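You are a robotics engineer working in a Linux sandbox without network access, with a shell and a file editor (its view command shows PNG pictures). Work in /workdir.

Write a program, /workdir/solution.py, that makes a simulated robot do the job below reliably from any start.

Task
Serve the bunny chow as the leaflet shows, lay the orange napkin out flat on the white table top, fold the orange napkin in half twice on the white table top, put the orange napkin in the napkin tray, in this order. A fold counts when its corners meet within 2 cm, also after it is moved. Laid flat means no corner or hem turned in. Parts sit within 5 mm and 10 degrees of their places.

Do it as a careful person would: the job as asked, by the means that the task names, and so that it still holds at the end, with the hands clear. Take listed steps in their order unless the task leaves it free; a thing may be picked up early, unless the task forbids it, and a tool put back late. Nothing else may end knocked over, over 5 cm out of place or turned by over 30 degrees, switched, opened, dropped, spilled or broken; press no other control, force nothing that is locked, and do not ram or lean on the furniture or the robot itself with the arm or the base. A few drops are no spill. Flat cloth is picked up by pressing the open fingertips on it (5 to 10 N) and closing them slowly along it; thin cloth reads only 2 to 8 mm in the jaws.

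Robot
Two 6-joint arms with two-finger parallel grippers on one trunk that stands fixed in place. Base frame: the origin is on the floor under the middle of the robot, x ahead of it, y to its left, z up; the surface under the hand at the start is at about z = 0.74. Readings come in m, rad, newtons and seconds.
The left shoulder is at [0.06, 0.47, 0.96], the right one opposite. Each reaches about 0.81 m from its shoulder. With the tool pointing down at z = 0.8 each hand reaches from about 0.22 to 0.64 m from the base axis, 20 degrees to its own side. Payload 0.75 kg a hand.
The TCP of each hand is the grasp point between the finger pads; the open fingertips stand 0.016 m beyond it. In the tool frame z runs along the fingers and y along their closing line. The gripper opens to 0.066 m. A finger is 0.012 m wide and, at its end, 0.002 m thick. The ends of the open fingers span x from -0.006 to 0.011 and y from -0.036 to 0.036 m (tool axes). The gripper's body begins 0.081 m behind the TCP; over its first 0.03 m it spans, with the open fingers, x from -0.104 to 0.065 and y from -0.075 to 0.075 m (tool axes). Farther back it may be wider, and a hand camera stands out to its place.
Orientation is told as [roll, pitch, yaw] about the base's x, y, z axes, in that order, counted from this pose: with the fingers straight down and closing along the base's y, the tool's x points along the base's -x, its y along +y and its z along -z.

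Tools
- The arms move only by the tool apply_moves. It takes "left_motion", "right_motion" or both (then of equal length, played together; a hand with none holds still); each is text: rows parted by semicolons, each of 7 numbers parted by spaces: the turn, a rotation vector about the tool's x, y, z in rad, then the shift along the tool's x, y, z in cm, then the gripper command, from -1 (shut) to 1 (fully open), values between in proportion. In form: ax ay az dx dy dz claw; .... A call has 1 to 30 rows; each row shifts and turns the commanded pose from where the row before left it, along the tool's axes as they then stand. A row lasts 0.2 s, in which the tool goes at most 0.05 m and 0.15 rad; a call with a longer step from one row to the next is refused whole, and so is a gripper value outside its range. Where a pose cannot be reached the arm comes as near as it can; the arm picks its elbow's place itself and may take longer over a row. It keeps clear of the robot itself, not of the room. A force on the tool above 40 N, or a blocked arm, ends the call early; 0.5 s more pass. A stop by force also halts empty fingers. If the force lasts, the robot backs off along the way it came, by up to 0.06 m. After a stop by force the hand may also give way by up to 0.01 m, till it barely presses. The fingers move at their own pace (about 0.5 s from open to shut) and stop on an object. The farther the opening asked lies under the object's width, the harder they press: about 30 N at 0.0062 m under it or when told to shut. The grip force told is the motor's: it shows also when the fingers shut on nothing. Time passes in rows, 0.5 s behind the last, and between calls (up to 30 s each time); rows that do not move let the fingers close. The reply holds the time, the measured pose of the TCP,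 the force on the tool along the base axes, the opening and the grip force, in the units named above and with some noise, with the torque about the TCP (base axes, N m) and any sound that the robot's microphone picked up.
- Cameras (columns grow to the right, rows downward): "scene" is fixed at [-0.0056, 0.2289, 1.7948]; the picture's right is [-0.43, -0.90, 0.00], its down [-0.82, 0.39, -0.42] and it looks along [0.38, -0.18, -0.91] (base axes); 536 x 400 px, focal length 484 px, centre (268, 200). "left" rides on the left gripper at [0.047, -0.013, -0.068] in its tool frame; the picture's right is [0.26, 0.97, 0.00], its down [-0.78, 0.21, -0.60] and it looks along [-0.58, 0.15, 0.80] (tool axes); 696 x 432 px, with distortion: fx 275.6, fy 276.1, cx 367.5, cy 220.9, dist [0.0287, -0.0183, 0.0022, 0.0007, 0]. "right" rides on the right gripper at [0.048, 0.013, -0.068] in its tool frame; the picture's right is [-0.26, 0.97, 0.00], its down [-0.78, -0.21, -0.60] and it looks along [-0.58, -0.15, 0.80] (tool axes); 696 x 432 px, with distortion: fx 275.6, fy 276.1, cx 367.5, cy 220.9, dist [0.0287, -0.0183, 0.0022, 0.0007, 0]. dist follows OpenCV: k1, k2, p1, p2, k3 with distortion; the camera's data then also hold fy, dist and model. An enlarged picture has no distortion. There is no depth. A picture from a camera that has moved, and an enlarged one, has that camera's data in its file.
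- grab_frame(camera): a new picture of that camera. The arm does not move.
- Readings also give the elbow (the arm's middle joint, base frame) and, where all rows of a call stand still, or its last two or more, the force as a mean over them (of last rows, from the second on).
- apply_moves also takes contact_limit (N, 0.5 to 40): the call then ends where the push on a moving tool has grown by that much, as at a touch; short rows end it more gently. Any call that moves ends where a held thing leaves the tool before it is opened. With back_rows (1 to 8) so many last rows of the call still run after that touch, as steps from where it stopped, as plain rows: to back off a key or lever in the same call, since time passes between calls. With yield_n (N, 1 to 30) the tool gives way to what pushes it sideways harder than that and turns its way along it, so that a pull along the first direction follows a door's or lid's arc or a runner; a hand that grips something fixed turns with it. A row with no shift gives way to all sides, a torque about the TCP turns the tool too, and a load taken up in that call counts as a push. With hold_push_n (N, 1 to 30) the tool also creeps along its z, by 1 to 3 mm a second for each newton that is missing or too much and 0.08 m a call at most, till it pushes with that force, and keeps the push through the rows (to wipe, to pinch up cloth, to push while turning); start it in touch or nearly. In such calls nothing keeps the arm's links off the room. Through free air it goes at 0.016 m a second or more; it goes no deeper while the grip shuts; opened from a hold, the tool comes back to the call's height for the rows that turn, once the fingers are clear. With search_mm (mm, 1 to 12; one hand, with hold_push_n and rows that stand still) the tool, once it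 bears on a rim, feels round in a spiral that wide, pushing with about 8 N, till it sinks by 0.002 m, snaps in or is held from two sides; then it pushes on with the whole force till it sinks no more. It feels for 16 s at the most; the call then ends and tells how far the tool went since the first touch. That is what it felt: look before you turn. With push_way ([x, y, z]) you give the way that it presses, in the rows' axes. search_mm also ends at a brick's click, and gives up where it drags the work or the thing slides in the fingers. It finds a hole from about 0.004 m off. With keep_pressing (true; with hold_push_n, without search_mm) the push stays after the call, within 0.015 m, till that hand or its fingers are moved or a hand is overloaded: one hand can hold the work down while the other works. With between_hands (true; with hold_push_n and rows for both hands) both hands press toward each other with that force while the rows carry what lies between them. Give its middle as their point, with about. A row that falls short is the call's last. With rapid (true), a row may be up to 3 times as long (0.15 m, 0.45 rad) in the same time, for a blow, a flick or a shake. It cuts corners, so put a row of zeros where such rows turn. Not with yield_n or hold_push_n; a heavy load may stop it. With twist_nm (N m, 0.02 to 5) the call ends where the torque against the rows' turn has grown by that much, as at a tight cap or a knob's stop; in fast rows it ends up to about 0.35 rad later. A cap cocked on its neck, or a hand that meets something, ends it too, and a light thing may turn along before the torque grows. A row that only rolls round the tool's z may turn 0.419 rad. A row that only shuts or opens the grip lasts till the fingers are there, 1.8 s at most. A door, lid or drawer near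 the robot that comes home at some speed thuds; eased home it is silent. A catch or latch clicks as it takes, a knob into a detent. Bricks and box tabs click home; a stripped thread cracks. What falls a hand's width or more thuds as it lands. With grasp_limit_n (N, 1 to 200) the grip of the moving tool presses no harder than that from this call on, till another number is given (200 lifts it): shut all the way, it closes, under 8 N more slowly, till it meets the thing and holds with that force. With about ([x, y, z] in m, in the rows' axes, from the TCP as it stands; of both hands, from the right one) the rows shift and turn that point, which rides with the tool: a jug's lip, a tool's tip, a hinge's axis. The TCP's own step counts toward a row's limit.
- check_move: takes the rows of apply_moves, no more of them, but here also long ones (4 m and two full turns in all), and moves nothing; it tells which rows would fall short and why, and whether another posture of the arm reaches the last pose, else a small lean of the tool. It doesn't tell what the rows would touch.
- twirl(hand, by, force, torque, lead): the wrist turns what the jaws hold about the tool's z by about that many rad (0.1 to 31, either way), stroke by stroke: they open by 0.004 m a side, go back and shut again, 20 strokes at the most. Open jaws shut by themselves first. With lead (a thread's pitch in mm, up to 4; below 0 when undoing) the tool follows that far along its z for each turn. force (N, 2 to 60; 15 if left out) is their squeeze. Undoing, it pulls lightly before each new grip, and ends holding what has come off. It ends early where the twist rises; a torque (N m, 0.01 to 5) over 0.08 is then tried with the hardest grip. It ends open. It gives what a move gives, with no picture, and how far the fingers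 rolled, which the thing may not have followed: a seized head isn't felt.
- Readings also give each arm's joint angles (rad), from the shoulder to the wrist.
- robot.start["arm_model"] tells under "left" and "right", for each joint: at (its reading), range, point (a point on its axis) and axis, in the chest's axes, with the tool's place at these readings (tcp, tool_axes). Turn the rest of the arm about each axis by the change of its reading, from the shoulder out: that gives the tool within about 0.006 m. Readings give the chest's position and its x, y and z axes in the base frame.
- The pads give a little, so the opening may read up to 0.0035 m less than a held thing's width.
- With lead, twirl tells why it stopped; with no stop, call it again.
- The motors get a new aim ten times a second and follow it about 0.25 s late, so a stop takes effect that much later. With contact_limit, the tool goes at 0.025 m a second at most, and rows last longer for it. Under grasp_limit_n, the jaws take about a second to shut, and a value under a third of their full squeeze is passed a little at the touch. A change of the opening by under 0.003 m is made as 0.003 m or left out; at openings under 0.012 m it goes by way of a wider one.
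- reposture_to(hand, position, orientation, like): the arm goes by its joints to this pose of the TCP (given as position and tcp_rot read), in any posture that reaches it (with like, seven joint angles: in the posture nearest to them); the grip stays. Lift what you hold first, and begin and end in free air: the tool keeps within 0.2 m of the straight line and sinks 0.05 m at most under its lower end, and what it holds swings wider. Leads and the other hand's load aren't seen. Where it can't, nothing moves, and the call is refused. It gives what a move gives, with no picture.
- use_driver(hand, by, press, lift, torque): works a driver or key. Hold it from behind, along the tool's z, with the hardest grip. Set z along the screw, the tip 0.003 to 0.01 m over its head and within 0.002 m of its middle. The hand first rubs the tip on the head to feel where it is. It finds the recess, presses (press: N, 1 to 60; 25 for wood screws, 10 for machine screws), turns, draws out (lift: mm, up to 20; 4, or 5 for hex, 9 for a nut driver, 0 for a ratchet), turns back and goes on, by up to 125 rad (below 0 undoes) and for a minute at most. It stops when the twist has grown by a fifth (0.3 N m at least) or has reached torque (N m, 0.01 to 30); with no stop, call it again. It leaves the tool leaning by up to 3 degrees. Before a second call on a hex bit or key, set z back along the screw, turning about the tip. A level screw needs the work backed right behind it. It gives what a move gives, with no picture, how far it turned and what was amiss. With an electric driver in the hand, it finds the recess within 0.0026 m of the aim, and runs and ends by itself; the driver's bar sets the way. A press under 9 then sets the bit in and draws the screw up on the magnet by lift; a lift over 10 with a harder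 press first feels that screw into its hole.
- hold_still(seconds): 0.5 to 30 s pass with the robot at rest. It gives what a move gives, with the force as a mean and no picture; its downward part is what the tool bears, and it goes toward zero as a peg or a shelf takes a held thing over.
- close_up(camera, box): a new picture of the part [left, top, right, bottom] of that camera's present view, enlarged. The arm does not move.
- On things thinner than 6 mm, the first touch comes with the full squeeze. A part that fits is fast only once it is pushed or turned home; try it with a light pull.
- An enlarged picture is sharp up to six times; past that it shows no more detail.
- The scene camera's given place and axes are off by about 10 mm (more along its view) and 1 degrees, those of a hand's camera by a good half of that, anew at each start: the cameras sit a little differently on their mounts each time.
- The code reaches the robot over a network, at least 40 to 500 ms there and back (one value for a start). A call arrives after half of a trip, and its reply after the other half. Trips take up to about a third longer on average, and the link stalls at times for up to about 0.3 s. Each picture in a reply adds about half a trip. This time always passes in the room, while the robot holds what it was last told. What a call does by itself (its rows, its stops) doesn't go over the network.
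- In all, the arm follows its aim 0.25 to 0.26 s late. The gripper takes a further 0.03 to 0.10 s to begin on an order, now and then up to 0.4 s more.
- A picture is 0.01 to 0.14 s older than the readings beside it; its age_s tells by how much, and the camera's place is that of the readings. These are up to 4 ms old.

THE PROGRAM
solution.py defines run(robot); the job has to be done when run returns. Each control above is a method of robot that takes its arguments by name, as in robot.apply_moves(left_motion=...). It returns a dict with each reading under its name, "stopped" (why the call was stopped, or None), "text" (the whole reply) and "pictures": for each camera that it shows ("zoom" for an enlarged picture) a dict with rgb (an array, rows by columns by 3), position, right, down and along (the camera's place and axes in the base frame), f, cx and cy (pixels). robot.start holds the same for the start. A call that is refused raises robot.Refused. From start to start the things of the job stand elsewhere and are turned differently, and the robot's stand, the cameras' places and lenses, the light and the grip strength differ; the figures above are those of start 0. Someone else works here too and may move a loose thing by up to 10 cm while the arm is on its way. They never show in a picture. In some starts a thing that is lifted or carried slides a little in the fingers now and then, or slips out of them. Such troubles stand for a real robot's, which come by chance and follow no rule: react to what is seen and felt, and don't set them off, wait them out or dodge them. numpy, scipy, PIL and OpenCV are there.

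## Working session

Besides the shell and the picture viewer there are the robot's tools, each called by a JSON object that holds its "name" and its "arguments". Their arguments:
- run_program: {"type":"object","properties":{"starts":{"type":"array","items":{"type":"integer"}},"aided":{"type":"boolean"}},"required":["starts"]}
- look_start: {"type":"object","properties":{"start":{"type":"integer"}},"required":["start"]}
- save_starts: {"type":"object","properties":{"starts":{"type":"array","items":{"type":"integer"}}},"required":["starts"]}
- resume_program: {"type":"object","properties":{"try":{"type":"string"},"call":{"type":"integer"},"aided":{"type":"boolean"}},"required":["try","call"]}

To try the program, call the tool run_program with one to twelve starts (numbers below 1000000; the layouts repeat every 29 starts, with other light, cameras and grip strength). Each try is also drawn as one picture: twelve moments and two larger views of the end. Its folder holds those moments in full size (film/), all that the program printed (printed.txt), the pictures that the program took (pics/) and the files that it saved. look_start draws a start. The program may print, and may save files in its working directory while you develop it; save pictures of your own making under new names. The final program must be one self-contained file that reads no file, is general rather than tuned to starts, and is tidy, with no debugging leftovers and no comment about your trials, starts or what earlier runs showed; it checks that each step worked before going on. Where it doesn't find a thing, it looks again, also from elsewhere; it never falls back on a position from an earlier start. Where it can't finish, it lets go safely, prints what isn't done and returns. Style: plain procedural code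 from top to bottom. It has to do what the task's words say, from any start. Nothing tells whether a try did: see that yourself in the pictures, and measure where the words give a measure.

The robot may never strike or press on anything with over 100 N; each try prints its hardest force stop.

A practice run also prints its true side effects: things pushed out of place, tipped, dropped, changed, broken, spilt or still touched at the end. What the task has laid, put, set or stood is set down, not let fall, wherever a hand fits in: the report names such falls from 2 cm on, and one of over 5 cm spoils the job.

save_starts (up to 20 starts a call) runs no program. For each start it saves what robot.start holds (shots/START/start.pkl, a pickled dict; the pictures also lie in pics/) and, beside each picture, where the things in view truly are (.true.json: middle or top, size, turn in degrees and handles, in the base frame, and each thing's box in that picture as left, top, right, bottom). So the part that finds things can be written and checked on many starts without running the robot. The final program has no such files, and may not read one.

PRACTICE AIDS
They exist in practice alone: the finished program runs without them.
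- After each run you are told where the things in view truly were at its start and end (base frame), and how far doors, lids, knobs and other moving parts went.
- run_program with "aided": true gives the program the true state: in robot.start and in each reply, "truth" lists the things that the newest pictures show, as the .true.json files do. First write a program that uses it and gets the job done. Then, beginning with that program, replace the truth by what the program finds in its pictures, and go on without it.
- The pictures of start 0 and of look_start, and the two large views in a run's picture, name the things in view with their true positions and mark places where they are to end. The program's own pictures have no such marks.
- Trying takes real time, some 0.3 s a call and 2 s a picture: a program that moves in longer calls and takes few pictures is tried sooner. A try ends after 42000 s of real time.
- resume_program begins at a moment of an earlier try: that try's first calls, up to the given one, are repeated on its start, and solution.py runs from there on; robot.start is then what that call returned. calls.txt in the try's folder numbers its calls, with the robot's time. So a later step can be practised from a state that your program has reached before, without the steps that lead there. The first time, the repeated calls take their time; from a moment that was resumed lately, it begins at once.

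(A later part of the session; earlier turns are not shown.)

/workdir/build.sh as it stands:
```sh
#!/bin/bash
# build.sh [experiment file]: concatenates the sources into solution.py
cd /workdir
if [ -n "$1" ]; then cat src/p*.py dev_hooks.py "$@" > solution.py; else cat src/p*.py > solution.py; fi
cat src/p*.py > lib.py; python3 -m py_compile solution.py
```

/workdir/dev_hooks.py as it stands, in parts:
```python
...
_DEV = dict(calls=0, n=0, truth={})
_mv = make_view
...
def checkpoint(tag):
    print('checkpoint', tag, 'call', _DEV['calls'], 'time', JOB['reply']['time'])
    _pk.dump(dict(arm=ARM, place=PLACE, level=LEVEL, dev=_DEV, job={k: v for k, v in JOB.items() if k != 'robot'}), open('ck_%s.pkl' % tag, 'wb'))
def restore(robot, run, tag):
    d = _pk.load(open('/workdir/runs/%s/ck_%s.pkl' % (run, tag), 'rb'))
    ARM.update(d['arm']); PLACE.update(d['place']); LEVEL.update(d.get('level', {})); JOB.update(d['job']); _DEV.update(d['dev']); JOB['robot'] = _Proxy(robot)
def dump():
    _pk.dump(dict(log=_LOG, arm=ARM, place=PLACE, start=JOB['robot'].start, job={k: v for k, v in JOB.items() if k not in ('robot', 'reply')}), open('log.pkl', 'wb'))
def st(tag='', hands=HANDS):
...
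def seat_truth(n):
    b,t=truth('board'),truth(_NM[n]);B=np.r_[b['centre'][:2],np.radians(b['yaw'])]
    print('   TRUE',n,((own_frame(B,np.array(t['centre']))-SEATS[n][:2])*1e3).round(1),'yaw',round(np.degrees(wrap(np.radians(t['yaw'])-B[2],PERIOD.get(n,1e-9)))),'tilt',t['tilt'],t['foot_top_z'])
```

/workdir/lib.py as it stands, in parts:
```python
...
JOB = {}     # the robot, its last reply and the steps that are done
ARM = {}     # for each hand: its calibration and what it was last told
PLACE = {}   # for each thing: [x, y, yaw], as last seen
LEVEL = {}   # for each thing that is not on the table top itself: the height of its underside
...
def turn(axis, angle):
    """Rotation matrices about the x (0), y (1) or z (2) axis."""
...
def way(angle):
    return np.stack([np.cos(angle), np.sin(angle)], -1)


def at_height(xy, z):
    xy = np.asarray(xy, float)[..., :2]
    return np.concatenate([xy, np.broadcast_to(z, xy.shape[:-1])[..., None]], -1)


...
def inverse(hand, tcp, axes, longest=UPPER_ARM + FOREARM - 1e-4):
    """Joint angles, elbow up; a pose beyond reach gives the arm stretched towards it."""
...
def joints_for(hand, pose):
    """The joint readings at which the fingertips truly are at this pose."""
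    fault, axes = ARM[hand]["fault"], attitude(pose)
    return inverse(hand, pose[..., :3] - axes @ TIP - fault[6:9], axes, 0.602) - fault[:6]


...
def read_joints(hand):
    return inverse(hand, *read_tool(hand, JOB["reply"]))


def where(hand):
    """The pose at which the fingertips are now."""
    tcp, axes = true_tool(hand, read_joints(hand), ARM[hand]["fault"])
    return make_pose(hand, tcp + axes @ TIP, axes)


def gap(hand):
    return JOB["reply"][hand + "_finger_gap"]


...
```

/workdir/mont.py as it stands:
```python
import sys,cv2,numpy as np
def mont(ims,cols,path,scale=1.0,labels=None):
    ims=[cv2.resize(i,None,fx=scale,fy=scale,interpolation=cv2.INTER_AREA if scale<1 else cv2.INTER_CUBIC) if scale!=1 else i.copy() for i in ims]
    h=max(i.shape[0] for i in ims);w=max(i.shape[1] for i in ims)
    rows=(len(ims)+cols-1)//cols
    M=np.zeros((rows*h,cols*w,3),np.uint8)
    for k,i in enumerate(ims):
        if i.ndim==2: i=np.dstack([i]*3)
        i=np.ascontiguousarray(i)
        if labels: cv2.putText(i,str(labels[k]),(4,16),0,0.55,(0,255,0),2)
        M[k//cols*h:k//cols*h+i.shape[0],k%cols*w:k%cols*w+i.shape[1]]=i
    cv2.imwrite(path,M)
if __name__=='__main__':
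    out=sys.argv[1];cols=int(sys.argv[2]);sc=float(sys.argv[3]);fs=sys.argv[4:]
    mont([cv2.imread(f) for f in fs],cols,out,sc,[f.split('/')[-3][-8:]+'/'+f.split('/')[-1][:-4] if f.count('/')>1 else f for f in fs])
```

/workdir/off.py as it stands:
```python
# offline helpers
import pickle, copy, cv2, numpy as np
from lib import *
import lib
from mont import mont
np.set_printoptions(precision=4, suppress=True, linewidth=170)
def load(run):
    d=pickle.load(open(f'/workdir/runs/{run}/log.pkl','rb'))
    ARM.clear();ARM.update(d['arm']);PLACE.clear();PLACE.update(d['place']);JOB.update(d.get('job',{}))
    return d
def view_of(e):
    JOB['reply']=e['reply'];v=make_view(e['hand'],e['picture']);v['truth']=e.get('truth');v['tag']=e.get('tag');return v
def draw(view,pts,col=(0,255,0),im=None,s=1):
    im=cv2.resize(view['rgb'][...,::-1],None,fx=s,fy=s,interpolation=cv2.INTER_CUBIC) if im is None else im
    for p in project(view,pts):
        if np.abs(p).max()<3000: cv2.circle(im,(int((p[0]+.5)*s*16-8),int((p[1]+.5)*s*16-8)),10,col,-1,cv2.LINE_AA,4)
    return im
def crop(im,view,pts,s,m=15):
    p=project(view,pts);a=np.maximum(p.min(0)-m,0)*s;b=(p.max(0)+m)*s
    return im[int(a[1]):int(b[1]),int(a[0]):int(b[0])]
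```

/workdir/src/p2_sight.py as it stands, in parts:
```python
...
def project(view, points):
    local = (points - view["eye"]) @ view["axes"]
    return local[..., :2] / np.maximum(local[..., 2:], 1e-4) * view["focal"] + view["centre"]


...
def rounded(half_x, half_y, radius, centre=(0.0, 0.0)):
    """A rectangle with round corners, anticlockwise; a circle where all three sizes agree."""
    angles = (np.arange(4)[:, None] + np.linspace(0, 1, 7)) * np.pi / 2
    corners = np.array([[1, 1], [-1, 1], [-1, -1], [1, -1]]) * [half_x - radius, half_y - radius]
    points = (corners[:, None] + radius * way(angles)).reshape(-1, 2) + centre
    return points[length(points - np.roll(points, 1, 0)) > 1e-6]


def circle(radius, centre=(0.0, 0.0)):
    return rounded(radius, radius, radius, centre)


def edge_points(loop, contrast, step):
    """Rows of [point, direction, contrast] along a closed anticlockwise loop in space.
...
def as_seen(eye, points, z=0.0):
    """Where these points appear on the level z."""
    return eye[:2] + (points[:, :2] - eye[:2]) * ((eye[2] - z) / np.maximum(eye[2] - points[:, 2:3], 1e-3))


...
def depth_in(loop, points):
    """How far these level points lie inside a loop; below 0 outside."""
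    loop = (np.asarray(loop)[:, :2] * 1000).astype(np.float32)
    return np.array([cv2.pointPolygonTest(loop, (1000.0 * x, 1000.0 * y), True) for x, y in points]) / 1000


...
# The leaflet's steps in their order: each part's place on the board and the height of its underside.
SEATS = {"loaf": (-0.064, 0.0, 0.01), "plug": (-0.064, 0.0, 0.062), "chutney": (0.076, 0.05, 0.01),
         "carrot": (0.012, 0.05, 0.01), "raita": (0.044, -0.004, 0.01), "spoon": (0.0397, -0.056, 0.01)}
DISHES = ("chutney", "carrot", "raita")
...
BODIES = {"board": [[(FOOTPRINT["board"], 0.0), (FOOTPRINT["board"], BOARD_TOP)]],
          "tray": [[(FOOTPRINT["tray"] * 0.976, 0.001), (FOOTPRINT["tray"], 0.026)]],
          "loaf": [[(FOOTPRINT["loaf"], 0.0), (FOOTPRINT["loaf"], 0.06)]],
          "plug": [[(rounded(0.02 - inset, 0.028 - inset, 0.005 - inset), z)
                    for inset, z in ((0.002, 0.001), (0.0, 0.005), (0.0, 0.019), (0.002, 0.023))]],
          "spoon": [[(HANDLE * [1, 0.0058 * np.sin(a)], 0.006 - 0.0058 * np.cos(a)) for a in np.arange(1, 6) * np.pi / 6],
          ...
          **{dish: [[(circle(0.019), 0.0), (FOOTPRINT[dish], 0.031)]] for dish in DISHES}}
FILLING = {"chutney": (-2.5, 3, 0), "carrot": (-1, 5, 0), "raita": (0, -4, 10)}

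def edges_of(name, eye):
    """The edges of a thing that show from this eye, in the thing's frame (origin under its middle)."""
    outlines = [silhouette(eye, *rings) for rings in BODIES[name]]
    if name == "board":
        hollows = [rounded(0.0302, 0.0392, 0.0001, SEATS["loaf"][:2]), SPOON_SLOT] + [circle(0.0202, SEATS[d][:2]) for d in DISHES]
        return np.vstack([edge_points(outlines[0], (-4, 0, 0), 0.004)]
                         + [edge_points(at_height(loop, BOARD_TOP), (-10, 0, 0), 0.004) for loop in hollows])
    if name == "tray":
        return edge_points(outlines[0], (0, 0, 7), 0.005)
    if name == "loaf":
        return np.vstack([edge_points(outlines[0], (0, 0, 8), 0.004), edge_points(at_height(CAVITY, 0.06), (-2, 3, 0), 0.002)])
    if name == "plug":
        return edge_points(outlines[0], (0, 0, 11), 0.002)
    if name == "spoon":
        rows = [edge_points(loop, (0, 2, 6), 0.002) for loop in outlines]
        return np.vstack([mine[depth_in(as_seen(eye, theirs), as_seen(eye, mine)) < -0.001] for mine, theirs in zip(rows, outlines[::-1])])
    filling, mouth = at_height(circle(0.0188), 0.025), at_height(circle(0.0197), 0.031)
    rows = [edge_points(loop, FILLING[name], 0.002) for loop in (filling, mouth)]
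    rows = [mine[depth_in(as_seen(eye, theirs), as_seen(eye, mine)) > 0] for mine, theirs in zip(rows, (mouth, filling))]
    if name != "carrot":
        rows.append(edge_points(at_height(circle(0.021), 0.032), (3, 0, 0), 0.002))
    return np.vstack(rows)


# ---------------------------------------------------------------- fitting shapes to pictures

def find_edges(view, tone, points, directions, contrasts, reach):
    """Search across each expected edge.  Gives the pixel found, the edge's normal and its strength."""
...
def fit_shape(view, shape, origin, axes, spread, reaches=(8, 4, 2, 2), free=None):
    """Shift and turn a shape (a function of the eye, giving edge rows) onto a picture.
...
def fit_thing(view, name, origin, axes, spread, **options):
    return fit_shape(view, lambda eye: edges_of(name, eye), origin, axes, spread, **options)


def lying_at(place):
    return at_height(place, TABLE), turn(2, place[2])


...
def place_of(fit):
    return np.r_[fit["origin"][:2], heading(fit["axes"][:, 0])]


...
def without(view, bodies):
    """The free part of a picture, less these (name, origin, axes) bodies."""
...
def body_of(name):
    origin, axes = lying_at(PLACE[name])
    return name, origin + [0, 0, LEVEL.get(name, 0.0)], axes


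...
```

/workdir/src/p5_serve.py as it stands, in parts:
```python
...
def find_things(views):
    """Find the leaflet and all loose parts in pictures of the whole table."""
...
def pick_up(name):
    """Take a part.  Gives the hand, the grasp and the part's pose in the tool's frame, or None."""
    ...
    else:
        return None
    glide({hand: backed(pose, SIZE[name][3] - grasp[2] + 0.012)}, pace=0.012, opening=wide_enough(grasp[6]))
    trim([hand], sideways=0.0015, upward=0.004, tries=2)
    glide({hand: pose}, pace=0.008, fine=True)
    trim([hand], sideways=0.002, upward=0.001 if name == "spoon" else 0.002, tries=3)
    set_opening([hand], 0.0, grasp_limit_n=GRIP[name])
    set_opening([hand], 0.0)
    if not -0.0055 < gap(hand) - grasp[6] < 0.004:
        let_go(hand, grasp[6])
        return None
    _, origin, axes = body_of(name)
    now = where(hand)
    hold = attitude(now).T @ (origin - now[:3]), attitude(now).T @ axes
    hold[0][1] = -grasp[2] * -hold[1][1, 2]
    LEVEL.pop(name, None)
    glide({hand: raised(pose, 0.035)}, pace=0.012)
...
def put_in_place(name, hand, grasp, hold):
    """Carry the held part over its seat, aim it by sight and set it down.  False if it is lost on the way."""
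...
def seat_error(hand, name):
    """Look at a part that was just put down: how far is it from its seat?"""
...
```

```bash
cd /workdir && sed -n 48,85p runs/045_start1/calls.txt | cut -c1-220 && python3 -c "
from off import *
d=load('045_start1')
for i,e in enumerate(d['log']): print(i,e['tag'],e['hand'],e['call'],e['reply']['time'],e['reply'][e['hand']+'_finger_gap'])
for k,t in d['log'][0]['truth'].items(): print(k,{a:b for a,b in t.items() if a in('centre','yaw','size','foot_top_z','tilt')})
"
```

```text
48 72.4 s grab_frame
49 76.5 s apply_moves
50 77.0 s grab_frame
51 85.2 s apply_moves
52 88.8 s apply_moves
53 89.3 s grab_frame
54 89.9 s grab_frame
55 92.0 s apply_moves
56 93.2 s apply_moves
57 94.4 s apply_moves
58 96.3 s apply_moves
59 97.4 s apply_moves
60 98.5 s apply_moves
61 99.8 s apply_moves
62 102.0 s apply_moves
63 103.1 s apply_moves
64 104.5 s apply_moves
65 106.6 s apply_moves
66 112.4 s apply_moves
67 112.9 s grab_frame
68 113.6 s grab_frame
69 115.6 s apply_moves
70 116.8 s apply_moves
71 117.9 s apply_moves
72 119.7 s apply_moves
73 120.8 s apply_moves
74 121.9 s apply_moves
75 123.0 s apply_moves
76 125.7 s apply_moves
77 126.9 s apply_moves
78 129.0 s apply_moves
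79 136.0 s apply_moves
80 140.6 s apply_moves
81 141.0 s grab_frame
82 141.6 s grab_frame
83 143.2 s apply_moves
84 144.3 s apply_moves
85 145.7 s apply_moves
0 loaf right 54 88.8 0.0661
1 chutney right 68 112.4 0.0658
2 chutney right 82 140.6 0.0385
3 chutney right 91 152.0 0.0661
4 carrot right 94 163.2 0.0661
5 carrot right 107 182.1 0.0406
6 carrot right 126 206.4 0.0658
7 raita right 131 218.0 0.0658
8 raita right 140 234.1 0.0423
9 raita right 151 247.7 0.0661
10 spoon right 155 261.0 0.0661
11 spoon right 169 285.9 0.0109
12 spoon right 171 292.2 0.0109
13 spoon right 174 298.0 0.0109
14 spoon right 176 304.3 0.0109
15 spoon right 179 310.1 0.0109
16 spoon right 182 316.6 0.0109
17 spoon right 185 322.9 0.0109
18 spoon right 188 329.3 0.0109
19 spoon right 198 345.5 0.0661
serving board {'centre': [0.341, -0.168, 0.748], 'size': [0.224, 0.166, 0.016], 'yaw': -96.0, 'tilt': 0, 'foot_top_z': [0.74, 0.756]}
curry-filled loaf {'centre': [0.492, -0.443, 0.77], 'size': [0.058, 0.076, 0.06], 'yaw': 79.0, 'tilt': 0, 'foot_top_z': [0.74, 0.8]}
bread plug {'centre': [0.586, 0.037, 0.752], 'size': [0.04, 0.056, 0.024], 'yaw': -86.0, 'tilt': 0, 'foot_top_z': [0.74, 0.764]}
sambal spoon {'centre': [0.469, -0.121, 0.746], 'size': [0.111, 0.03, 0.012], 'yaw': 88.0, 'tilt': 0, 'foot_top_z': [0.74, 0.752]}
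carrot sambal dish {'centre': [0.535, -0.325, 0.756], 'size': [0.045, 0.045, 0.032], 'yaw': -18.0, 'tilt': 0, 'foot_top_z': [0.74, 0.772]}
chutney dish {'centre': [0.553, -0.059, 0.756], 'size': [0.045, 0.045, 0.032], 'yaw': -13.0, 'tilt': 0, 'foot_top_z': [0.74, 0.772]}
raita dish {'centre': [0.334, -0.352, 0.756], 'size': [0.045, 0.045, 0.032], 'yaw': 115.0, 'tilt': 0, 'foot_top_z': [0.74, 0.772]}
orange napkin {'centre': [0.475, 0.188, 0.755]}
white table top {'size': [1.3, 0.64], 'yaw': -90.0}
tray {'size': [0.195, 0.195], 'yaw': -88.0}
leaflet {'centre': [0.769, -0.151, 0.873], 'size': [0.42, 0.193, 0.265], 'yaw': -91.0, 'tilt': 0, 'foot_top_z': [0.74, 1.005]}
napkin tray {'centre': [0.38, 0.401, 0.754], 'size': [0.205, 0.205, 0.028], 'yaw': -88.0, 'tilt': 0, 'foot_top_z': [0.74, 0.768]}
```

```bash
cd /workdir && cat > t14.py <<'E'
from off import *
d=load('045_start1');L=d['log']
ims=[]
for i in (1,2,3,4,5,6,7,8,9):
    e=L[i];v=view_of(e);n=e['tag']
    t=[t for k,t in e['truth'].items() if n in k][0]
    o=np.r_[t['centre'][:2],t['foot_top_z'][0]]
    E=edges_of(n,v['eye']-o)
    pts=o+np.vstack([at_height(l,z) for l,z in BODIES[n][0]])
    s=4 if i%3!=2 else 2.5
    im=draw(v,o+E[:,:3],s=s)
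    im=draw(v,o+at_height(circle(.019),0),(255,0,0),im,s)
    c=crop(im,v,pts,s,12);ims.append(cv2.resize(c,(int(c.shape[1]*330/c.shape[0]),330)))
    print(i,n,o,v['tool'][0])
mont(ims,3,'v/a.png')
E
python3 t14.py
```

```text
1 chutney [ 0.553 -0.059  0.74 ] [ 0.532  -0.0852  0.8084]
2 chutney [ 0.381 -0.254  0.78 ] [ 0.3723 -0.2477  0.7854]
3 chutney [ 0.383 -0.249  0.749] [ 0.344  -0.2291  0.8033]
4 carrot [ 0.535 -0.325  0.74 ] [ 0.5272 -0.3222  0.814 ]
5 carrot [ 0.389 -0.189  0.789] [ 0.3847 -0.1874  0.7982]
6 carrot [ 0.387 -0.186  0.749] [ 0.3793 -0.1897  0.815 ]
7 raita [ 0.334 -0.352  0.74 ] [ 0.3295 -0.3516  0.8206]
8 raita [ 0.329 -0.215  0.789] [ 0.3234 -0.2127  0.8051]
9 raita [ 0.331 -0.211  0.747] [ 0.3173 -0.213   0.8221]
```

View /workdir/v/a.png

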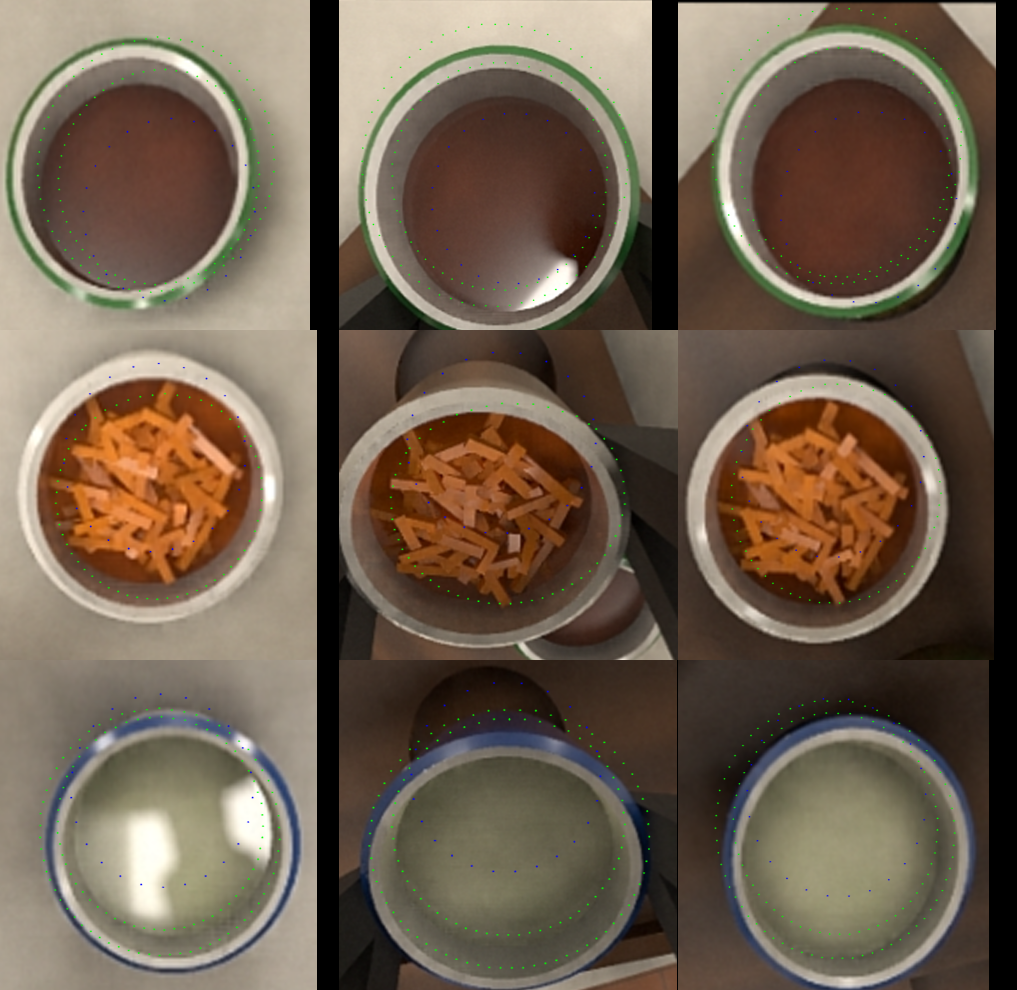

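```bash
cd /workdir && cat > t15.py <<'E'
from off import *
d=load('045_start1');L=d['log']
I=(1,2,3,4,5,6,7,8)
V=[view_of(L[i]) for i in I];N=[L[i]['tag'] for i in I]
O=[]
for i,n in zip(I,N):
    t=[t for k,t in L[i]['truth'].items() if n in k][0];O.append(np.r_[t['centre'][:2],t['foot_top_z'][0]])
# params: ring r,z ; mouth r,z ; carrot outer r,z ; fill r,z x3
P=np.array([.0208,.032,.0187,.0315,.0222,.031,.018,.023,.018,.023,.018,.023])
def circles(n,P):
    k=DISHES.index(n)
    C=[(P[2],P[3],(-4,0,0),'mouth'),(P[6+2*k],P[7+2*k],FILLING[n] if n!='raita' else (2,-4,6),'fill')]
    C.append((P[4],P[5],(4,0,0),'outer') if n=='carrot' else (P[0],P[1],(3,0,0),'ring'))
    return C
A=np.arange(64)*np.pi/32
def pts(o,r,z): return o+at_height(r*way(A),z)
def shape(n,P):
    def f(eye):
        rows=[]
        for r,z,c,k in circles(n,P):
            e=edge_points(at_height(circle(r),z),c,.002)
            if k=='fill': e=e[depth_in(as_seen(eye,at_height(circle(P[2]),P[3])),as_seen(eye,e))>0.001]
            rows.append(e)
        return np.vstack(rows)
    return f
for k,(v,n) in enumerate(zip(V,N)):
    fs=[fit_shape(v,shape(n,P),O[k]+[a,b,0],np.eye(3),[.005,.005,.003,.01,.01,.001],reaches=(8,4,3,2)) for a in(-.003,0,.003) for b in (-.003,0,.003)]
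    f=max(fs,key=lambda f:f['met']);print(n,f['met'],round(f['share'],2),((f['origin']-O[k])*1e3).round(1));O[k]=f['origin']
for it in range(3):
    D=[]
    for k,(v,n) in enumerate(zip(V,N)):
        tone=np.where(v['free'][...,None],v['tone'],np.nan).astype(np.float32)
        for j,(r,z,c,kind) in enumerate(circles(n,P)):
            p=pts(O[k],r,z);f,nr,s,vis=find_edges(v,tone,p,at_height(way(A+np.pi/2),0),np.tile(c,(64,1)),3)
            if kind=='fill':
                eye=v['eye']-O[k];s=s*(depth_in(as_seen(eye,at_height(circle(P[2]),P[3])),as_seen(eye,p-O[k]))>0.001)
            D.append((k,j,f,nr,s))
    def res(x):
        P_=x[:12];O_=x[12:].reshape(-1,3)
        out=[((f-project(V[k],pts(O_[k],*circles(N[k],P_)[j][:2])))*nr).sum(1)*s for k,j,f,nr,s in D]
        return np.r_[np.concatenate(out),(P_[0]-.0208)*1e5,(P_[1]-.032)*1e5,(P_[4]-.0222)*1e5,(P_[5]-.031)*1e5]
    x=least_squares(res,np.r_[P,np.ravel(O)],loss='cauchy',f_scale=.5,x_scale=.001).x;P=x[:12];O=list(x[12:].reshape(-1,3));print((P*1e3).round(2))
ims=[]
for k,(v,n) in enumerate(zip(V,N)):
    E=shape(n,P)(v['eye']-O[k]);s=4 if I[k]%3!=2 else 2.5
    f=fit_shape(v,shape(n,P),O[k],np.eye(3),[.005,.005,.003,.01,.01,.001],reaches=(3,2));t=[t for q,t in L[I[k]]['truth'].items() if n in q][0]
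    print(n,f['met'],round(f['share'],2),((O[k]-np.r_[t['centre'][:2],t['foot_top_z'][0]])*1e3).round(1))
    im=draw(v,O[k]+E[:,:3],s=s);c=crop(im,v,O[k]+E[:,:3],s,12);ims.append(cv2.resize(c,(int(c.shape[1]*300/c.shape[0]),300)))
mont(ims,3,'v/a.png')
E
python3 t15.py
```

```text
chutney 142 0.89 [-4.3  1.2  3.7]
chutney 83 0.57 [-3.7  2.8  2.5]
chutney 135 0.86 [-4.1  2.4  2.9]
carrot 151 0.93 [-3.   3.3  5.5]
carrot 69 0.65 [-3.5  2.6  2. ]
carrot 143 0.87 [-3.1  1.4  2.9]
raita 130 0.82 [-2.2  1.5  3.1]
raita 63 0.54 [-3.3  2.   1.6]
[20.65 32.   19.1  31.02 22.2  31.   18.03 23.16 18.19 22.55 18.06 22.33]
[20.65 32.   19.1  31.01 22.2  31.   18.09 22.98 18.23 22.41 18.06 22.3 ]
[20.65 32.   19.1  31.01 22.2  31.   18.08 23.   18.25 22.37 18.07 22.29]
chutney 146 0.9 [-4.3  1.5  2.6]
chutney 126 0.86 [-3.5  3.1  1.9]
chutney 157 0.98 [-4.   2.4  2.3]
carrot 153 0.93 [-2.9  2.8  4. ]
carrot 82 0.8 [-3.7  2.5  1.7]
carrot 160 0.96 [-3.5  1.1  1.8]
raita 140 0.86 [-2.3  1.8  2.4]
raita 79 0.66 [-3.3  2.   1.6]
```

View /workdir/v/a.png

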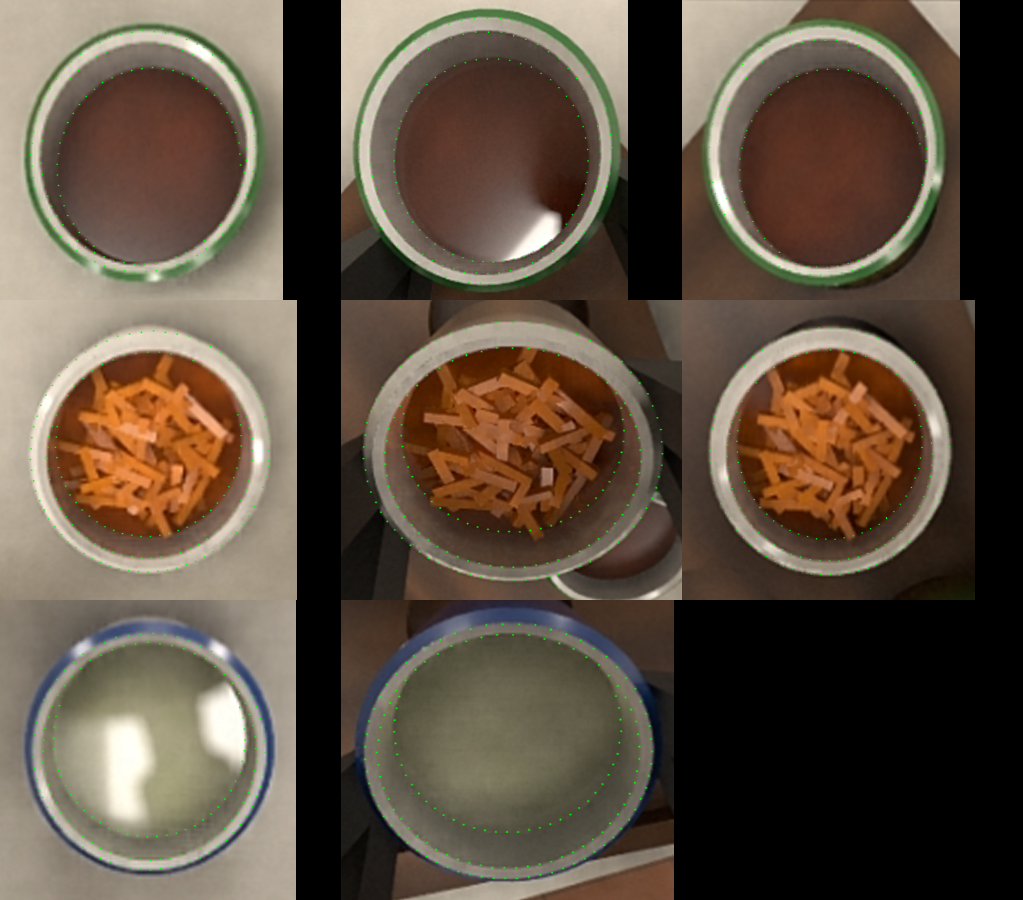

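```bash
cd /workdir && python3 - <<'E'
import re
p='src/p2_sight.py';s=open(p).read()
old=s[s.index("    filling, mouth = at_height(circle(0.0188)"):s.index("# ---------------------------------------------------------------- fitting shapes")]
new='''    mouth = at_height(circle(0.0194), 0.0315)
    filling = edge_points(at_height(circle(0.0184), 0.023), FILLING[name], 0.002)
    rim = at_height(circle(0.0225), 0.0315) if name == "carrot" else at_height(circle(0.021), 0.0325)
    return np.vstack([filling[depth_in(as_seen(eye, mouth), as_seen(eye, filling)) > 0.001],
                      edge_points(mouth, (-5, 0, 0), 0.002), edge_points(rim, (4, 0, 0), 0.002)])


'''
s=s.replace(old,new).replace('"raita": (0, -4, 10)}','"raita": (2, -4, 6)}')
s=s.replace('(-0.064, 0.0, 0.01), "plug": (-0.064, 0.0, 0.062), "chutney": (0.076, 0.05, 0.01),','(-0.064, 0.0, 0.009), "plug": (-0.064, 0.0, 0.061), "chutney": (0.076, 0.05, 0.009),')
s=s.replace('(0.012, 0.05, 0.01), "raita": (0.044, -0.004, 0.01), "spoon": (0.0397, -0.056, 0.01)','(0.012, 0.05, 0.009), "raita": (0.044, -0.004, 0.009), "spoon": (0.0397, -0.056, 0.009)')
s=s.replace('''    angles = (np.arange(4)[:, None] + np.linspace(0, 1, 7)) * np.pi / 2''','''    angles = (np.arange(4)[:, None] + np.linspace(0, 1, 11)) * np.pi / 2''')
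open(p,'w').write(s)
p='src/p5_serve.py';s=open(p).read()
s=s.replace('''    if not -0.0055 < gap(hand) - grasp[6] < 0.004:''','''    print('   grip', name, grasp, gap(hand), JOB['reply'][hand + '_grasp_force'])
    if not -0.009 < gap(hand) - grasp[6] < 0.004:''')
open(p,'w').write(s)
p='dev_hooks.py';s=open(p).read()
s+='''_JL = []
_play0 = play
def play(paths, **o):
    q0 = {h: (inverse(h, *ARM[h]['aim']), read_joints(h)) for h in paths}
    cm = {h: joints_for(h, np.asarray(p)[:, :6]) + ARM[h]['lead'] for h, p in paths.items()}
    r = _play0(paths, **o)
    for h in paths: _JL.append(dict(hand=h, c0=q0[h][0], q0=q0[h][1], cmd=cm[h], q=read_joints(h), ok=r, o=o, call=_DEV['calls'], tag=JOB.get('tag'), F=JOB['reply'][h + '_wrist_force'], gap=gap(h)))
    return r
'''
s=s.replace("dict(log=_LOG, arm=ARM,","dict(log=_LOG, jl=_JL, arm=ARM,")
open(p,'w').write(s)
E
cat > e7.py <<'E'
def run(robot):
    s=[k for k in (1,6,16,27) if np.allclose(_pk.load(open('/workdir/runs/041_start%d/ck_survey.pkl'%k,'rb'))['job']['reply']['right_position'],robot.start['right_position'],atol=2e-3)][0]
    RUN='041_start%d'%s
    restore(robot,RUN,'survey')
    try:
        L=_pk.load(open('/workdir/runs/%s/log.pkl'%RUN,'rb'))['log'][:6];rep=JOB['reply'];vs=[]
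        for e in L: JOB['reply']=e['reply'];vs.append(_mv(e['hand'],e['picture']))
        JOB['reply']=rep;find_things(vs)
        for n in SEATS:
            JOB['tag']=n;r=pick_up(n)
            if r is None: print('no pick',n);continue
            print(n,r[0],r[1],'gap',gap(r[0]),JOB['reply']['time'])
            put_in_place(n,*r);print('   seen',seat_error(r[0],n));seat_truth(n)
        checkpoint('served')
    finally: dump()
E
./build.sh e7.py
```

```text
(no output)
```

{"name": "resume_program", "arguments": {"try": "041_start1", "call": 50, "aided": true}}

```text
start 1: the program ran to its end; ended at 421 s after 183 calls; force stops 0; side effects: none; picture: runs/046_start1/film.png
truly, at the start (base frame, m): serving board middle [0.341, -0.168, 0.748], turned -96.0 degrees; curry-filled loaf middle [0.492, -0.443, 0.77], turned 79.0 degrees; bread plug middle [0.586, 0.037, 0.752], turned -86.0 degrees; sambal spoon middle [0.469, -0.121, 0.746], turned 88.0 degrees; carrot sambal dish middle [0.535, -0.325, 0.756], turned -18.0 degrees; chutney dish middle [0.553, -0.059, 0.756], turned -13.0 degrees; raita dish middle [0.334, -0.352, 0.756], turned 115.0 degrees; orange napkin middle [0.475, 0.188, 0.755], its own corners [[0.447, 0.202, 0.74], [0.418, 0.111, 0.76], [0.496, 0.051, 0.741], [0.566, 0.292, 0.741]], 38% lying open; white table top top [0.556, 0.04, 0.74], turned -90.0 degrees; tray top [0.38, 0.401, 0.745], turned -88.0 degrees; leaflet middle [0.769, -0.151, 0.873], turned -91.0 degrees; napkin tray middle [0.38, 0.401, 0.754], turned -88.0 degrees
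truly, at the end (base frame, m): serving board middle [0.341, -0.168, 0.748], turned -96.0 degrees; curry-filled loaf middle [0.492, -0.445, 0.77], turned 78.0 degrees; bread plug middle [0.586, 0.037, 0.752], turned -86.0 degrees; sambal spoon middle [0.282, -0.198, 0.758], turned -96.0 degrees; carrot sambal dish middle [0.39, -0.186, 0.765], turned -76.0 degrees; chutney dish middle [0.382, -0.249, 0.765], turned -109.0 degrees; raita dish middle [0.333, -0.211, 0.769], turned 14.0 degrees; orange napkin middle [0.475, 0.188, 0.755], its own corners [[0.447, 0.202, 0.74], [0.418, 0.111, 0.76], [0.496, 0.051, 0.741], [0.566, 0.292, 0.741]], 38% lying open; white table top top [0.556, 0.04, 0.74], turned -90.0 degrees; tray top [0.38, 0.401, 0.745], turned -88.0 degrees; napkin tray middle [0.38, 0.401, 0.754], turned -88.0 degrees
m [ -0.7   1.1  -1.6  -2.4 -11.6  -4.5]
   trimmed [ 0.3 -0.5 10.7  1.1 -0.4  2. ]
   in [  1.3   1.3  10.7 -17.1  -1.1  -8.3] -2.5
   down [  1.9   1.8   9.2 -20.2   0.3  -8.5] 0.7
   pressed [  1.5   0.9   5.7 -18.4   1.  -10.7] 3.0
   seen (array([-0.0008, -0.001 ]), np.float64(-1.586529375615508e-10), np.float64(0.009280897126185184), np.float64(0.975609756097561))
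   TRUE chutney [ 0.3 -0.8] yaw 0 tilt 0 [0.749, 0.781]
   grip carrot [ 0.      0.      0.017   0.     -0.      5.236   0.0415] 0.0413 9.6
carrot right [ 0.      0.      0.017   0.     -0.      5.236   0.0415] gap 0.0413 189.2
   held carrot 86 0.77 [-0.2  0.5 -2.8] [-0.4 -0.6 -0.2]
   aim [-1.5 -0.2 -2.8 -6.6 10.2  0.4]
   trimmed [-0.2 -0.9  8.9 -2.4 -8.6  1.1]
   in [1.7 0.5 9.7 4.6 1.5 0.7] -4.9
   down [3.3 1.9 9.6 7.4 9.5 0.4] -2.0
   pressed [ 4.   2.4  6.7 10.7 12.5  2. ] 3.7
   seen (array([-0.0007,  0.0004]), np.float64(-2.5533718956500005e-10), np.float64(0.00886737622093614), np.float64(0.9653179190751445))
   TRUE carrot [0.8 0.6] yaw 0 tilt 0 [0.749, 0.781]
   grip raita [ 0.      0.      0.017   0.     -0.      1.5708  0.0415] 0.042 10.0
raita right [ 0.      0.      0.017   0.     -0.      1.5708  0.0415] gap 0.042 237.6
   held raita 75 0.65 [ 1.8 -0.9 -0.3] [ 0.4 -0.4  0.2]
   held raita 74 0.64 [-0.3 -0.   0.2] [ 0.1 -0.4  0.2]
   held raita 71 0.61 [-0.1 -0.   0. ] [ 0.  -0.1  0. ]
   held raita 69 0.59 [-0.1 -0.   0. ] [ 0.  -0.1  0.2]
   trimmed [ 0.3 -0.1  9.3 -1.1 -1.2 -0.4]
   in [  2.4   1.9   9.3   8.9 -11.1  -0.5] 1.2
   down [  4.3   3.3   8.2  16.9 -18.1  -0.6] 3.7
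   pressed [  4.3   3.3   8.2  16.9 -18.1  -0.6] 3.7
   seen None
   TRUE raita [-0.4  0.5] yaw 0 tilt 13 [0.746, 0.792]
   grip spoon [-0.04    0.      0.0028  0.     -0.      0.      0.011 ] 0.0109 13.1
spoon right [-0.04    0.      0.0028  0.     -0.      0.      0.011 ] gap 0.0109 317.0
   held spoon 71 0.91 [ 1.5 -0.1 -2.2] [ 0.6  0.4 -0.2]
   held spoon 69 0.91 [ 0.6  0.1 -0.7] [0.1 0.5 0. ]
   held spoon 69 0.9 [-0.2 -0.   0.2] [0.  0.1 0. ]
   held spoon 69 0.88 [-0.6 -0.2  0.9] [ 0.3 -0.6 -0. ]
   trimmed [ 0.3  0.  10.1  1.8 -0.3  1.1]
   in [ 2.6  3.3 10.5 10.6 15.7  0.5] -2.9
   down [ 3.6  4.6  9.6 13.6 22.8  2.2] 0.6
   pressed [ 2.6  3.   4.3  9.2 13.3 -2.8] 3.3
   seen (array([-0.0014,  0.0004]), np.float64(0.01457027702241298), np.float64(0.008204613298960939), np.float64(0.8384615384615385))
   TRUE spoon [-3.7  0.5] yaw 0 tilt 4 [0.748, 0.768]
checkpoint served call 233 time 419.4
```

```bash
cd /workdir && r=$(ls -d runs/* | tail -1); echo $r; head -24 $r/printed.txt
```

```text
runs/046_start1
   grip loaf [ 0.      0.      0.038   0.     -0.     -1.5708  0.058 ] 0.049 5.8
no pick loaf
no pick plug
   grip chutney [0.     0.     0.017  0.     0.5    4.1888 0.0415] 0.0399 10.3
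chutney right [0.     0.     0.017  0.     0.5    4.1888 0.0415] gap 0.0395 129.7
   held chutney 128 0.88 [ 1.6  0.3 -1. ] [-0.1  0.7 -0.1]
   aim [ -0.7   1.1  -1.6  -2.4 -11.6  -4.5]
   trimmed [ 0.3 -0.5 10.7  1.1 -0.4  2. ]
   in [  1.3   1.3  10.7 -17.1  -1.1  -8.3] -2.5
   down [  1.9   1.8   9.2 -20.2   0.3  -8.5] 0.7
   pressed [  1.5   0.9   5.7 -18.4   1.  -10.7] 3.0
   seen (array([-0.0008, -0.001 ]), np.float64(-1.586529375615508e-10), np.float64(0.009280897126185184), np.float64(0.975609756097561))
   TRUE chutney [ 0.3 -0.8] yaw 0 tilt 0 [0.749, 0.781]
   grip carrot [ 0.      0.      0.017   0.     -0.      5.236   0.0415] 0.0413 9.6
carrot right [ 0.      0.      0.017   0.     -0.      5.236   0.0415] gap 0.0413 189.2
   held carrot 86 0.77 [-0.2  0.5 -2.8] [-0.4 -0.6 -0.2]
   aim [-1.5 -0.2 -2.8 -6.6 10.2  0.4]
   trimmed [-0.2 -0.9  8.9 -2.4 -8.6  1.1]
   in [1.7 0.5 9.7 4.6 1.5 0.7] -4.9
   down [3.3 1.9 9.6 7.4 9.5 0.4] -2.0
   pressed [ 4.   2.4  6.7 10.7 12.5  2. ] 3.7
   seen (array([-0.0007,  0.0004]), np.float64(-2.5533718956500005e-10), np.float64(0.00886737622093614), np.float64(0.9653179190751445))
   TRUE carrot [0.8 0.6] yaw 0 tilt 0 [0.749, 0.781]
   grip raita [ 0.      0.      0.017   0.     -0.      1.5708  0.0415] 0.042 10.0
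```

```bash
cd /workdir && cat > t16.py <<'E'
from off import *
import sys
d=load(sys.argv[1]);np.set_printoptions(precision=1,suppress=True,linewidth=200,formatter={'float':lambda x:'%6.1f'%x})
for j in d['jl']:
    if j['hand']=='right' and j['tag'] in sys.argv[2:]:
        print(j['call'],'n%2d'%len(j['cmd']),'dq',np.clip((j['q']-j['q0'])*1e3,-99,99),'lag',(j['cmd'][-1]-j['q'])*1e3,'Fz%5.1f'%j['F'][2],'q2,3 %.2f %.2f'%tuple(j['q'][1:3]))
E
python3 t16.py 046_start1 carrot raita
```

```text
100 n38 dq [ -99.0   99.0  -99.0   99.0   99.0   99.0] lag [  -2.4   -6.9  -11.0   -4.3   -2.8    4.6] Fz  0.4 q2,3 0.64 1.40
103 n 4 dq [  -1.5   53.1   27.3   -0.1  -91.3    2.5] lag [  -1.2   -3.1   -1.3   -4.1   -5.4    1.7] Fz  3.4 q2,3 0.69 1.43
104 n 1 dq [   0.3    4.4   -1.3   -7.2    0.5    1.3] lag [  -2.8  -16.5   -1.3   -1.1  -11.3    2.1] Fz  1.3 q2,3 0.70 1.43
105 n 1 dq [  -0.5    0.3    0.2   -1.4   -8.9    3.3] lag [  -3.8  -24.4   -1.6    3.3   -8.3   -0.8] Fz -0.4 q2,3 0.70 1.43
106 n 4 dq [  -0.2   32.0    8.6   -0.5  -57.6    5.8] lag [  -3.6   -6.4   -1.4    3.8   -9.5   -6.6] Fz  3.4 q2,3 0.73 1.44
107 n 1 dq [  -1.4   21.1    4.8    7.0   -4.1   -9.4] lag [  -3.1   -5.9   -6.2    1.8   -3.6   -5.8] Fz  2.0 q2,3 0.75 1.44
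108 n 1 dq [  -0.7    1.0   -1.6    0.1    4.6   -2.8] lag [  -1.8  -20.9   -9.4   -0.4   -2.3   -2.3] Fz -2.6 q2,3 0.75 1.44
109 n 1 dq [  -1.2   -1.1   -1.6    0.7    4.7   -3.7] lag [   0.6  -31.7  -11.1   -3.3   -5.7    4.9] Fz -7.0 q2,3 0.75 1.44
110 n 1 dq [   0.0   -3.4   -2.0   -1.1    1.1    0.4] lag [   0.5  -28.3   -9.1   -2.2   -6.8    4.4] Fz  0.6 q2,3 0.75 1.44
111 n 1 dq [   0.0    0.1   -1.8    0.1    1.7   -0.1] lag [   0.5  -28.4   -7.2   -2.3   -8.5    4.5] Fz  0.2 q2,3 0.75 1.43
112 n 3 dq [   0.7  -35.5    0.8   -2.1   67.1    2.4] lag [   1.7  -36.0  -11.6    0.2    3.7    4.4] Fz -6.2 q2,3 0.71 1.43
113 n13 dq [  99.0  -99.0   99.0    8.8  -99.0   99.0] lag [   2.4   -1.0   -0.3    5.7   -6.8   -0.4] Fz  4.1 q2,3 0.48 1.74
116 n 2 dq [  -0.6   43.2   17.9   14.1  -60.1  -10.0] lag [  -0.5   -4.4    6.1    6.4  -16.4   -4.7] Fz  3.8 q2,3 0.53 1.76
117 n 1 dq [  -0.0   10.6   15.7   11.4  -45.5   -9.0] lag [  -0.9   -0.2   -0.2    2.0   -9.8   -1.3] Fz  3.7 q2,3 0.54 1.77
118 n 1 dq [  -1.7   11.2   -0.1    2.3   -2.0   -4.3] lag [   0.4   -2.0  -11.2   -4.8   -1.2    6.5] Fz  4.1 q2,3 0.55 1.77
119 n 1 dq [   0.2    0.4   -1.3   -8.5    3.3   16.0] lag [   1.4  -16.4  -16.1   -3.0    4.1   -1.8] Fz -3.4 q2,3 0.55 1.77
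120 n 1 dq [   1.1   -0.8   -4.4   -2.4    8.5   -6.4] lag [   1.4  -23.1  -16.6    1.2    0.9   -3.7] Fz -6.2 q2,3 0.55 1.77
121 n 1 dq [  -0.3    0.6   -5.2    1.5    2.9   -1.3] lag [   1.6  -30.3  -12.0    4.0   -5.1   -4.3] Fz -7.4 q2,3 0.55 1.76
122 n 2 dq [   0.3   -2.2    0.9   -1.6  -10.8    1.6] lag [   1.3  -12.8  -11.0    6.1  -11.5   -6.6] Fz -1.1 q2,3 0.55 1.76
123 n 2 dq [  -0.7    1.1   -1.4    1.9   -8.1   -1.8] lag [   2.0   -5.0   -8.7    4.4  -13.1   -5.2] Fz  1.8 q2,3 0.55 1.76
124 n 2 dq [   0.7   -0.1   -0.3   -1.8   -9.5    2.2] lag [   1.4    2.3   -8.4    6.2   -3.6   -7.4] Fz  3.4 q2,3 0.55 1.76
125 n 2 dq [  -0.5    6.3    1.1    1.5   -1.1   -4.6] lag [   1.9    0.8   -9.5    4.7   -2.5   -2.8] Fz  4.9 q2,3 0.55 1.76
126 n 2 dq [   0.4   -0.0    0.5   -1.3   -1.0    2.4] lag [   1.5    3.6  -10.0    6.1   -1.5   -5.2] Fz  7.5 q2,3 0.55 1.76
127 n 2 dq [   0.9    6.4   -0.9    1.3    0.8   -1.1] lag [   0.6   -2.8   -9.1    4.8   -2.4   -4.1] Fz  2.2 q2,3 0.56 1.76
128 n 6 dq [  -3.0  -99.0  -20.4    2.8   99.0   -2.3] lag [  -1.4  -31.0  -10.8   -3.3    0.4    4.9] Fz -7.5 q2,3 0.45 1.74
129 n 1 dq [  -0.4   -3.1   -2.3   -5.2    2.9    2.5] lag [  -1.1  -27.9   -8.4    1.9   -2.5    2.4] Fz -5.9 q2,3 0.45 1.74
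133 n38 dq [ -99.0  -99.0   99.0  -27.2  -99.0  -99.0] lag [  -1.5   -0.0    0.3    2.6   -7.4    2.3] Fz  2.8 q2,3 0.10 2.28
136 n 4 dq [   3.9   99.0   30.1   -1.2  -99.0   15.2] lag [   1.3    4.7   -3.8    3.7   -2.0   -6.2] Fz  4.6 q2,3 0.20 2.31
137 n 1 dq [   2.9    6.5   -1.3   -0.5   -0.8   -2.6] lag [  -0.2    3.2   -7.5    8.0   -3.3   -9.7] Fz  3.7 q2,3 0.21 2.31
138 n 1 dq [  -0.5   -0.3    0.4   11.9   -2.1  -11.2] lag [  -2.5  -10.4  -10.4    0.4   -2.5   -2.1] Fz -2.2 q2,3 0.21 2.31
139 n 4 dq [  -1.6   72.7   -0.6   -2.1  -91.4    0.0] lag [  -0.9    2.0   -0.2    2.4   -5.8   -2.1] Fz  4.1 q2,3 0.28 2.31
140 n 1 dq [   0.0   16.4    5.3   -7.1   -0.7    8.3] lag [  -0.3   -0.5    4.0    3.9   -7.7   -2.9] Fz  3.8 q2,3 0.30 2.32
141 n 1 dq [  -0.7    2.3    4.0    3.5    0.5   -3.7] lag [   0.4   -2.8    0.1    0.4   -8.2    0.8] Fz  2.1 q2,3 0.30 2.32
142 n 1 dq [   0.1    0.2    0.4   -0.0   -0.5    0.2] lag [   0.2   -2.9   -0.3    0.4   -7.7    0.6] Fz  2.2 q2,3 0.30 2.32
143 n 3 dq [   0.6  -96.9   -4.6   -6.0   99.0   10.9] lag [   0.5  -20.2  -11.9    4.0    0.0   -8.2] Fz -8.4 q2,3 0.20 2.31
144 n21 dq [  99.0   99.0  -99.0   15.1   99.0   99.0] lag [   1.3   -0.5    2.3    3.2  -12.7   -2.8] Fz  3.5 q2,3 0.33 2.00
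147 n15 dq [   7.7   99.0  -99.0   93.5   99.0  -99.0] lag [   2.9   -2.3  -20.5    3.5    8.6   -1.1] Fz -4.0 q2,3 0.56 1.05
149 n14 dq [ -16.4  -99.0   99.0  -79.3  -99.0   99.0] lag [   1.7   -3.6   -3.0    2.7   -7.6   -5.6] Fz  4.2 q2,3 0.34 1.99
152 n14 dq [  18.2   99.0  -99.0   82.9   99.0  -99.0] lag [   1.2   -4.2  -15.8    0.1    3.7   -3.4] Fz -4.3 q2,3 0.57 1.04
154 n14 dq [ -20.8  -99.0   99.0  -73.7  -99.0   99.0] lag [   1.4   -0.3    0.9    0.8  -11.9   -1.4] Fz  3.8 q2,3 0.34 1.98
157 n14 dq [  16.7   99.0  -99.0   70.6   99.0  -99.0] lag [   5.1    0.5  -24.5    3.2    6.8    1.5] Fz -4.4 q2,3 0.56 1.04
159 n14 dq [ -19.5  -99.0   99.0  -73.3  -99.0   99.0] lag [   3.2    0.1    4.7    5.4  -19.3   -9.0] Fz  3.6 q2,3 0.34 1.98
161 n14 dq [  21.2   99.0  -99.0   74.6   99.0  -99.0] lag [   3.2  -11.4   -5.6    1.8   -2.3   -7.5] Fz -4.2 q2,3 0.57 1.03
163 n18 dq [ -21.1  -99.0   99.0  -66.3  -99.0   99.0] lag [   3.2   -8.5   -2.6   -0.8   -2.4    0.2] Fz  0.3 q2,3 0.40 2.00
164 n 1 dq [   0.9    6.2    2.2    0.2  -27.6   -3.4] lag [   5.5   -1.2   -3.8   -0.6   -2.7    2.2] Fz  4.1 q2,3 0.40 2.00
165 n 1 dq [   4.7   12.9    0.6    0.2   -3.5    6.7] lag [   3.1   -0.7   -5.6   -0.6    0.5   -2.4] Fz  4.4 q2,3 0.42 2.00
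166 n 1 dq [  -1.3   -1.1    1.0   -1.8    5.8   -2.0] lag [  -2.5  -13.5   -8.4    1.1   -2.0   -5.1] Fz -2.4 q2,3 0.41 2.00
167 n 1 dq [  -0.3    0.3   -2.5    0.0    2.2   -0.4] lag [  -3.2  -18.4   -8.7    2.9   -6.8   -7.5] Fz -4.4 q2,3 0.41 2.00
168 n 1 dq [  -0.7   -0.2   -0.4   -0.5   -9.3   -0.4] lag [  -3.3  -22.9   -8.6    5.1   -2.4   -9.4] Fz -4.8 q2,3 0.41 2.00
169 n 2 dq [   0.8   -0.3    0.6   -0.8  -14.4    1.2] lag [  -4.0   -5.2   -7.0    6.8   -7.6  -11.8] Fz  1.5 q2,3 0.41 2.00
170 n 2 dq [  -0.6    2.9    0.0    0.5  -13.5   -1.2] lag [  -3.4    2.0   -6.0    6.8   -5.1  -11.3] Fz  4.0 q2,3 0.42 2.00
171 n 2 dq [  -0.2    3.9   -0.5    1.2    0.1   -0.1] lag [  -3.1   -1.9   -5.5    5.6   -5.2  -11.2] Fz  1.6 q2,3 0.42 2.00
172 n 6 dq [  -0.2  -99.0  -27.2   -5.4   99.0    5.9] lag [  -4.8  -28.3  -11.8    0.8    1.7   -4.0] Fz -6.7 q2,3 0.31 1.97
173 n 1 dq [  -2.3   -1.1   -1.2    1.9    3.7   -3.5] lag [  -2.5  -27.2  -10.6   -1.1   -1.9   -0.5] Fz -7.8 q2,3 0.30 1.97
```

```bash
cd /workdir && cat > t17.py <<'E'
from off import *
d=load('046_start1');L=d['log'];ims=[]
for i,e in enumerate(L):
    if e['tag'] in('raita','spoon','carrot') and e['reply']['right_finger_gap']<.05:
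        v=view_of(e);PLACE.clear();PLACE.update(e['place']);LEVEL.clear();LEVEL.update(e['level'])
        n=e['tag'];t=[t for k,t in e['truth'].items() if n in k][0]
        if i not in (5,8,9,17):continue
        o=np.r_[t['centre'][:2],t['foot_top_z'][0]]+[-.003,.002,0]
        free=without(v,[(n,o,turn(2,np.radians(t['yaw'])))]+[body_of(p) for p in LEVEL])
        f=fit_thing(v,'board',*lying_at(PLACE['board']),[0.01, 0.01, 0.002, 0.008, 0.008, 0.1],reaches=(14, 8, 4, 2, 2),free=free)
        print(i,n,f['met'],f['share'],(place_of(f)-PLACE['board'])*1e3)
        E=edges_of('board',f['axes'].T@(v['eye']-f['origin']))
        im=np.ascontiguousarray((v['rgb'][...,::-1]*np.where(free,1.3,.6)[...,None]).clip(0,255).astype(np.uint8))
        ims.append(draw(v,f['origin']+E[:,:3]@f['axes'].T,im=im))
mont(ims,2,'v/a.png')
E
python3 t17.py
```

```text
5 carrot 111 0.9024390243902439 [-1.1603 -0.6935  4.3781]
8 raita 53 0.7794117647058824 [ 2.3825  0.152  -0.892 ]
9 raita 200 0.9852216748768473 [0.8695 0.9196 2.6951]
```

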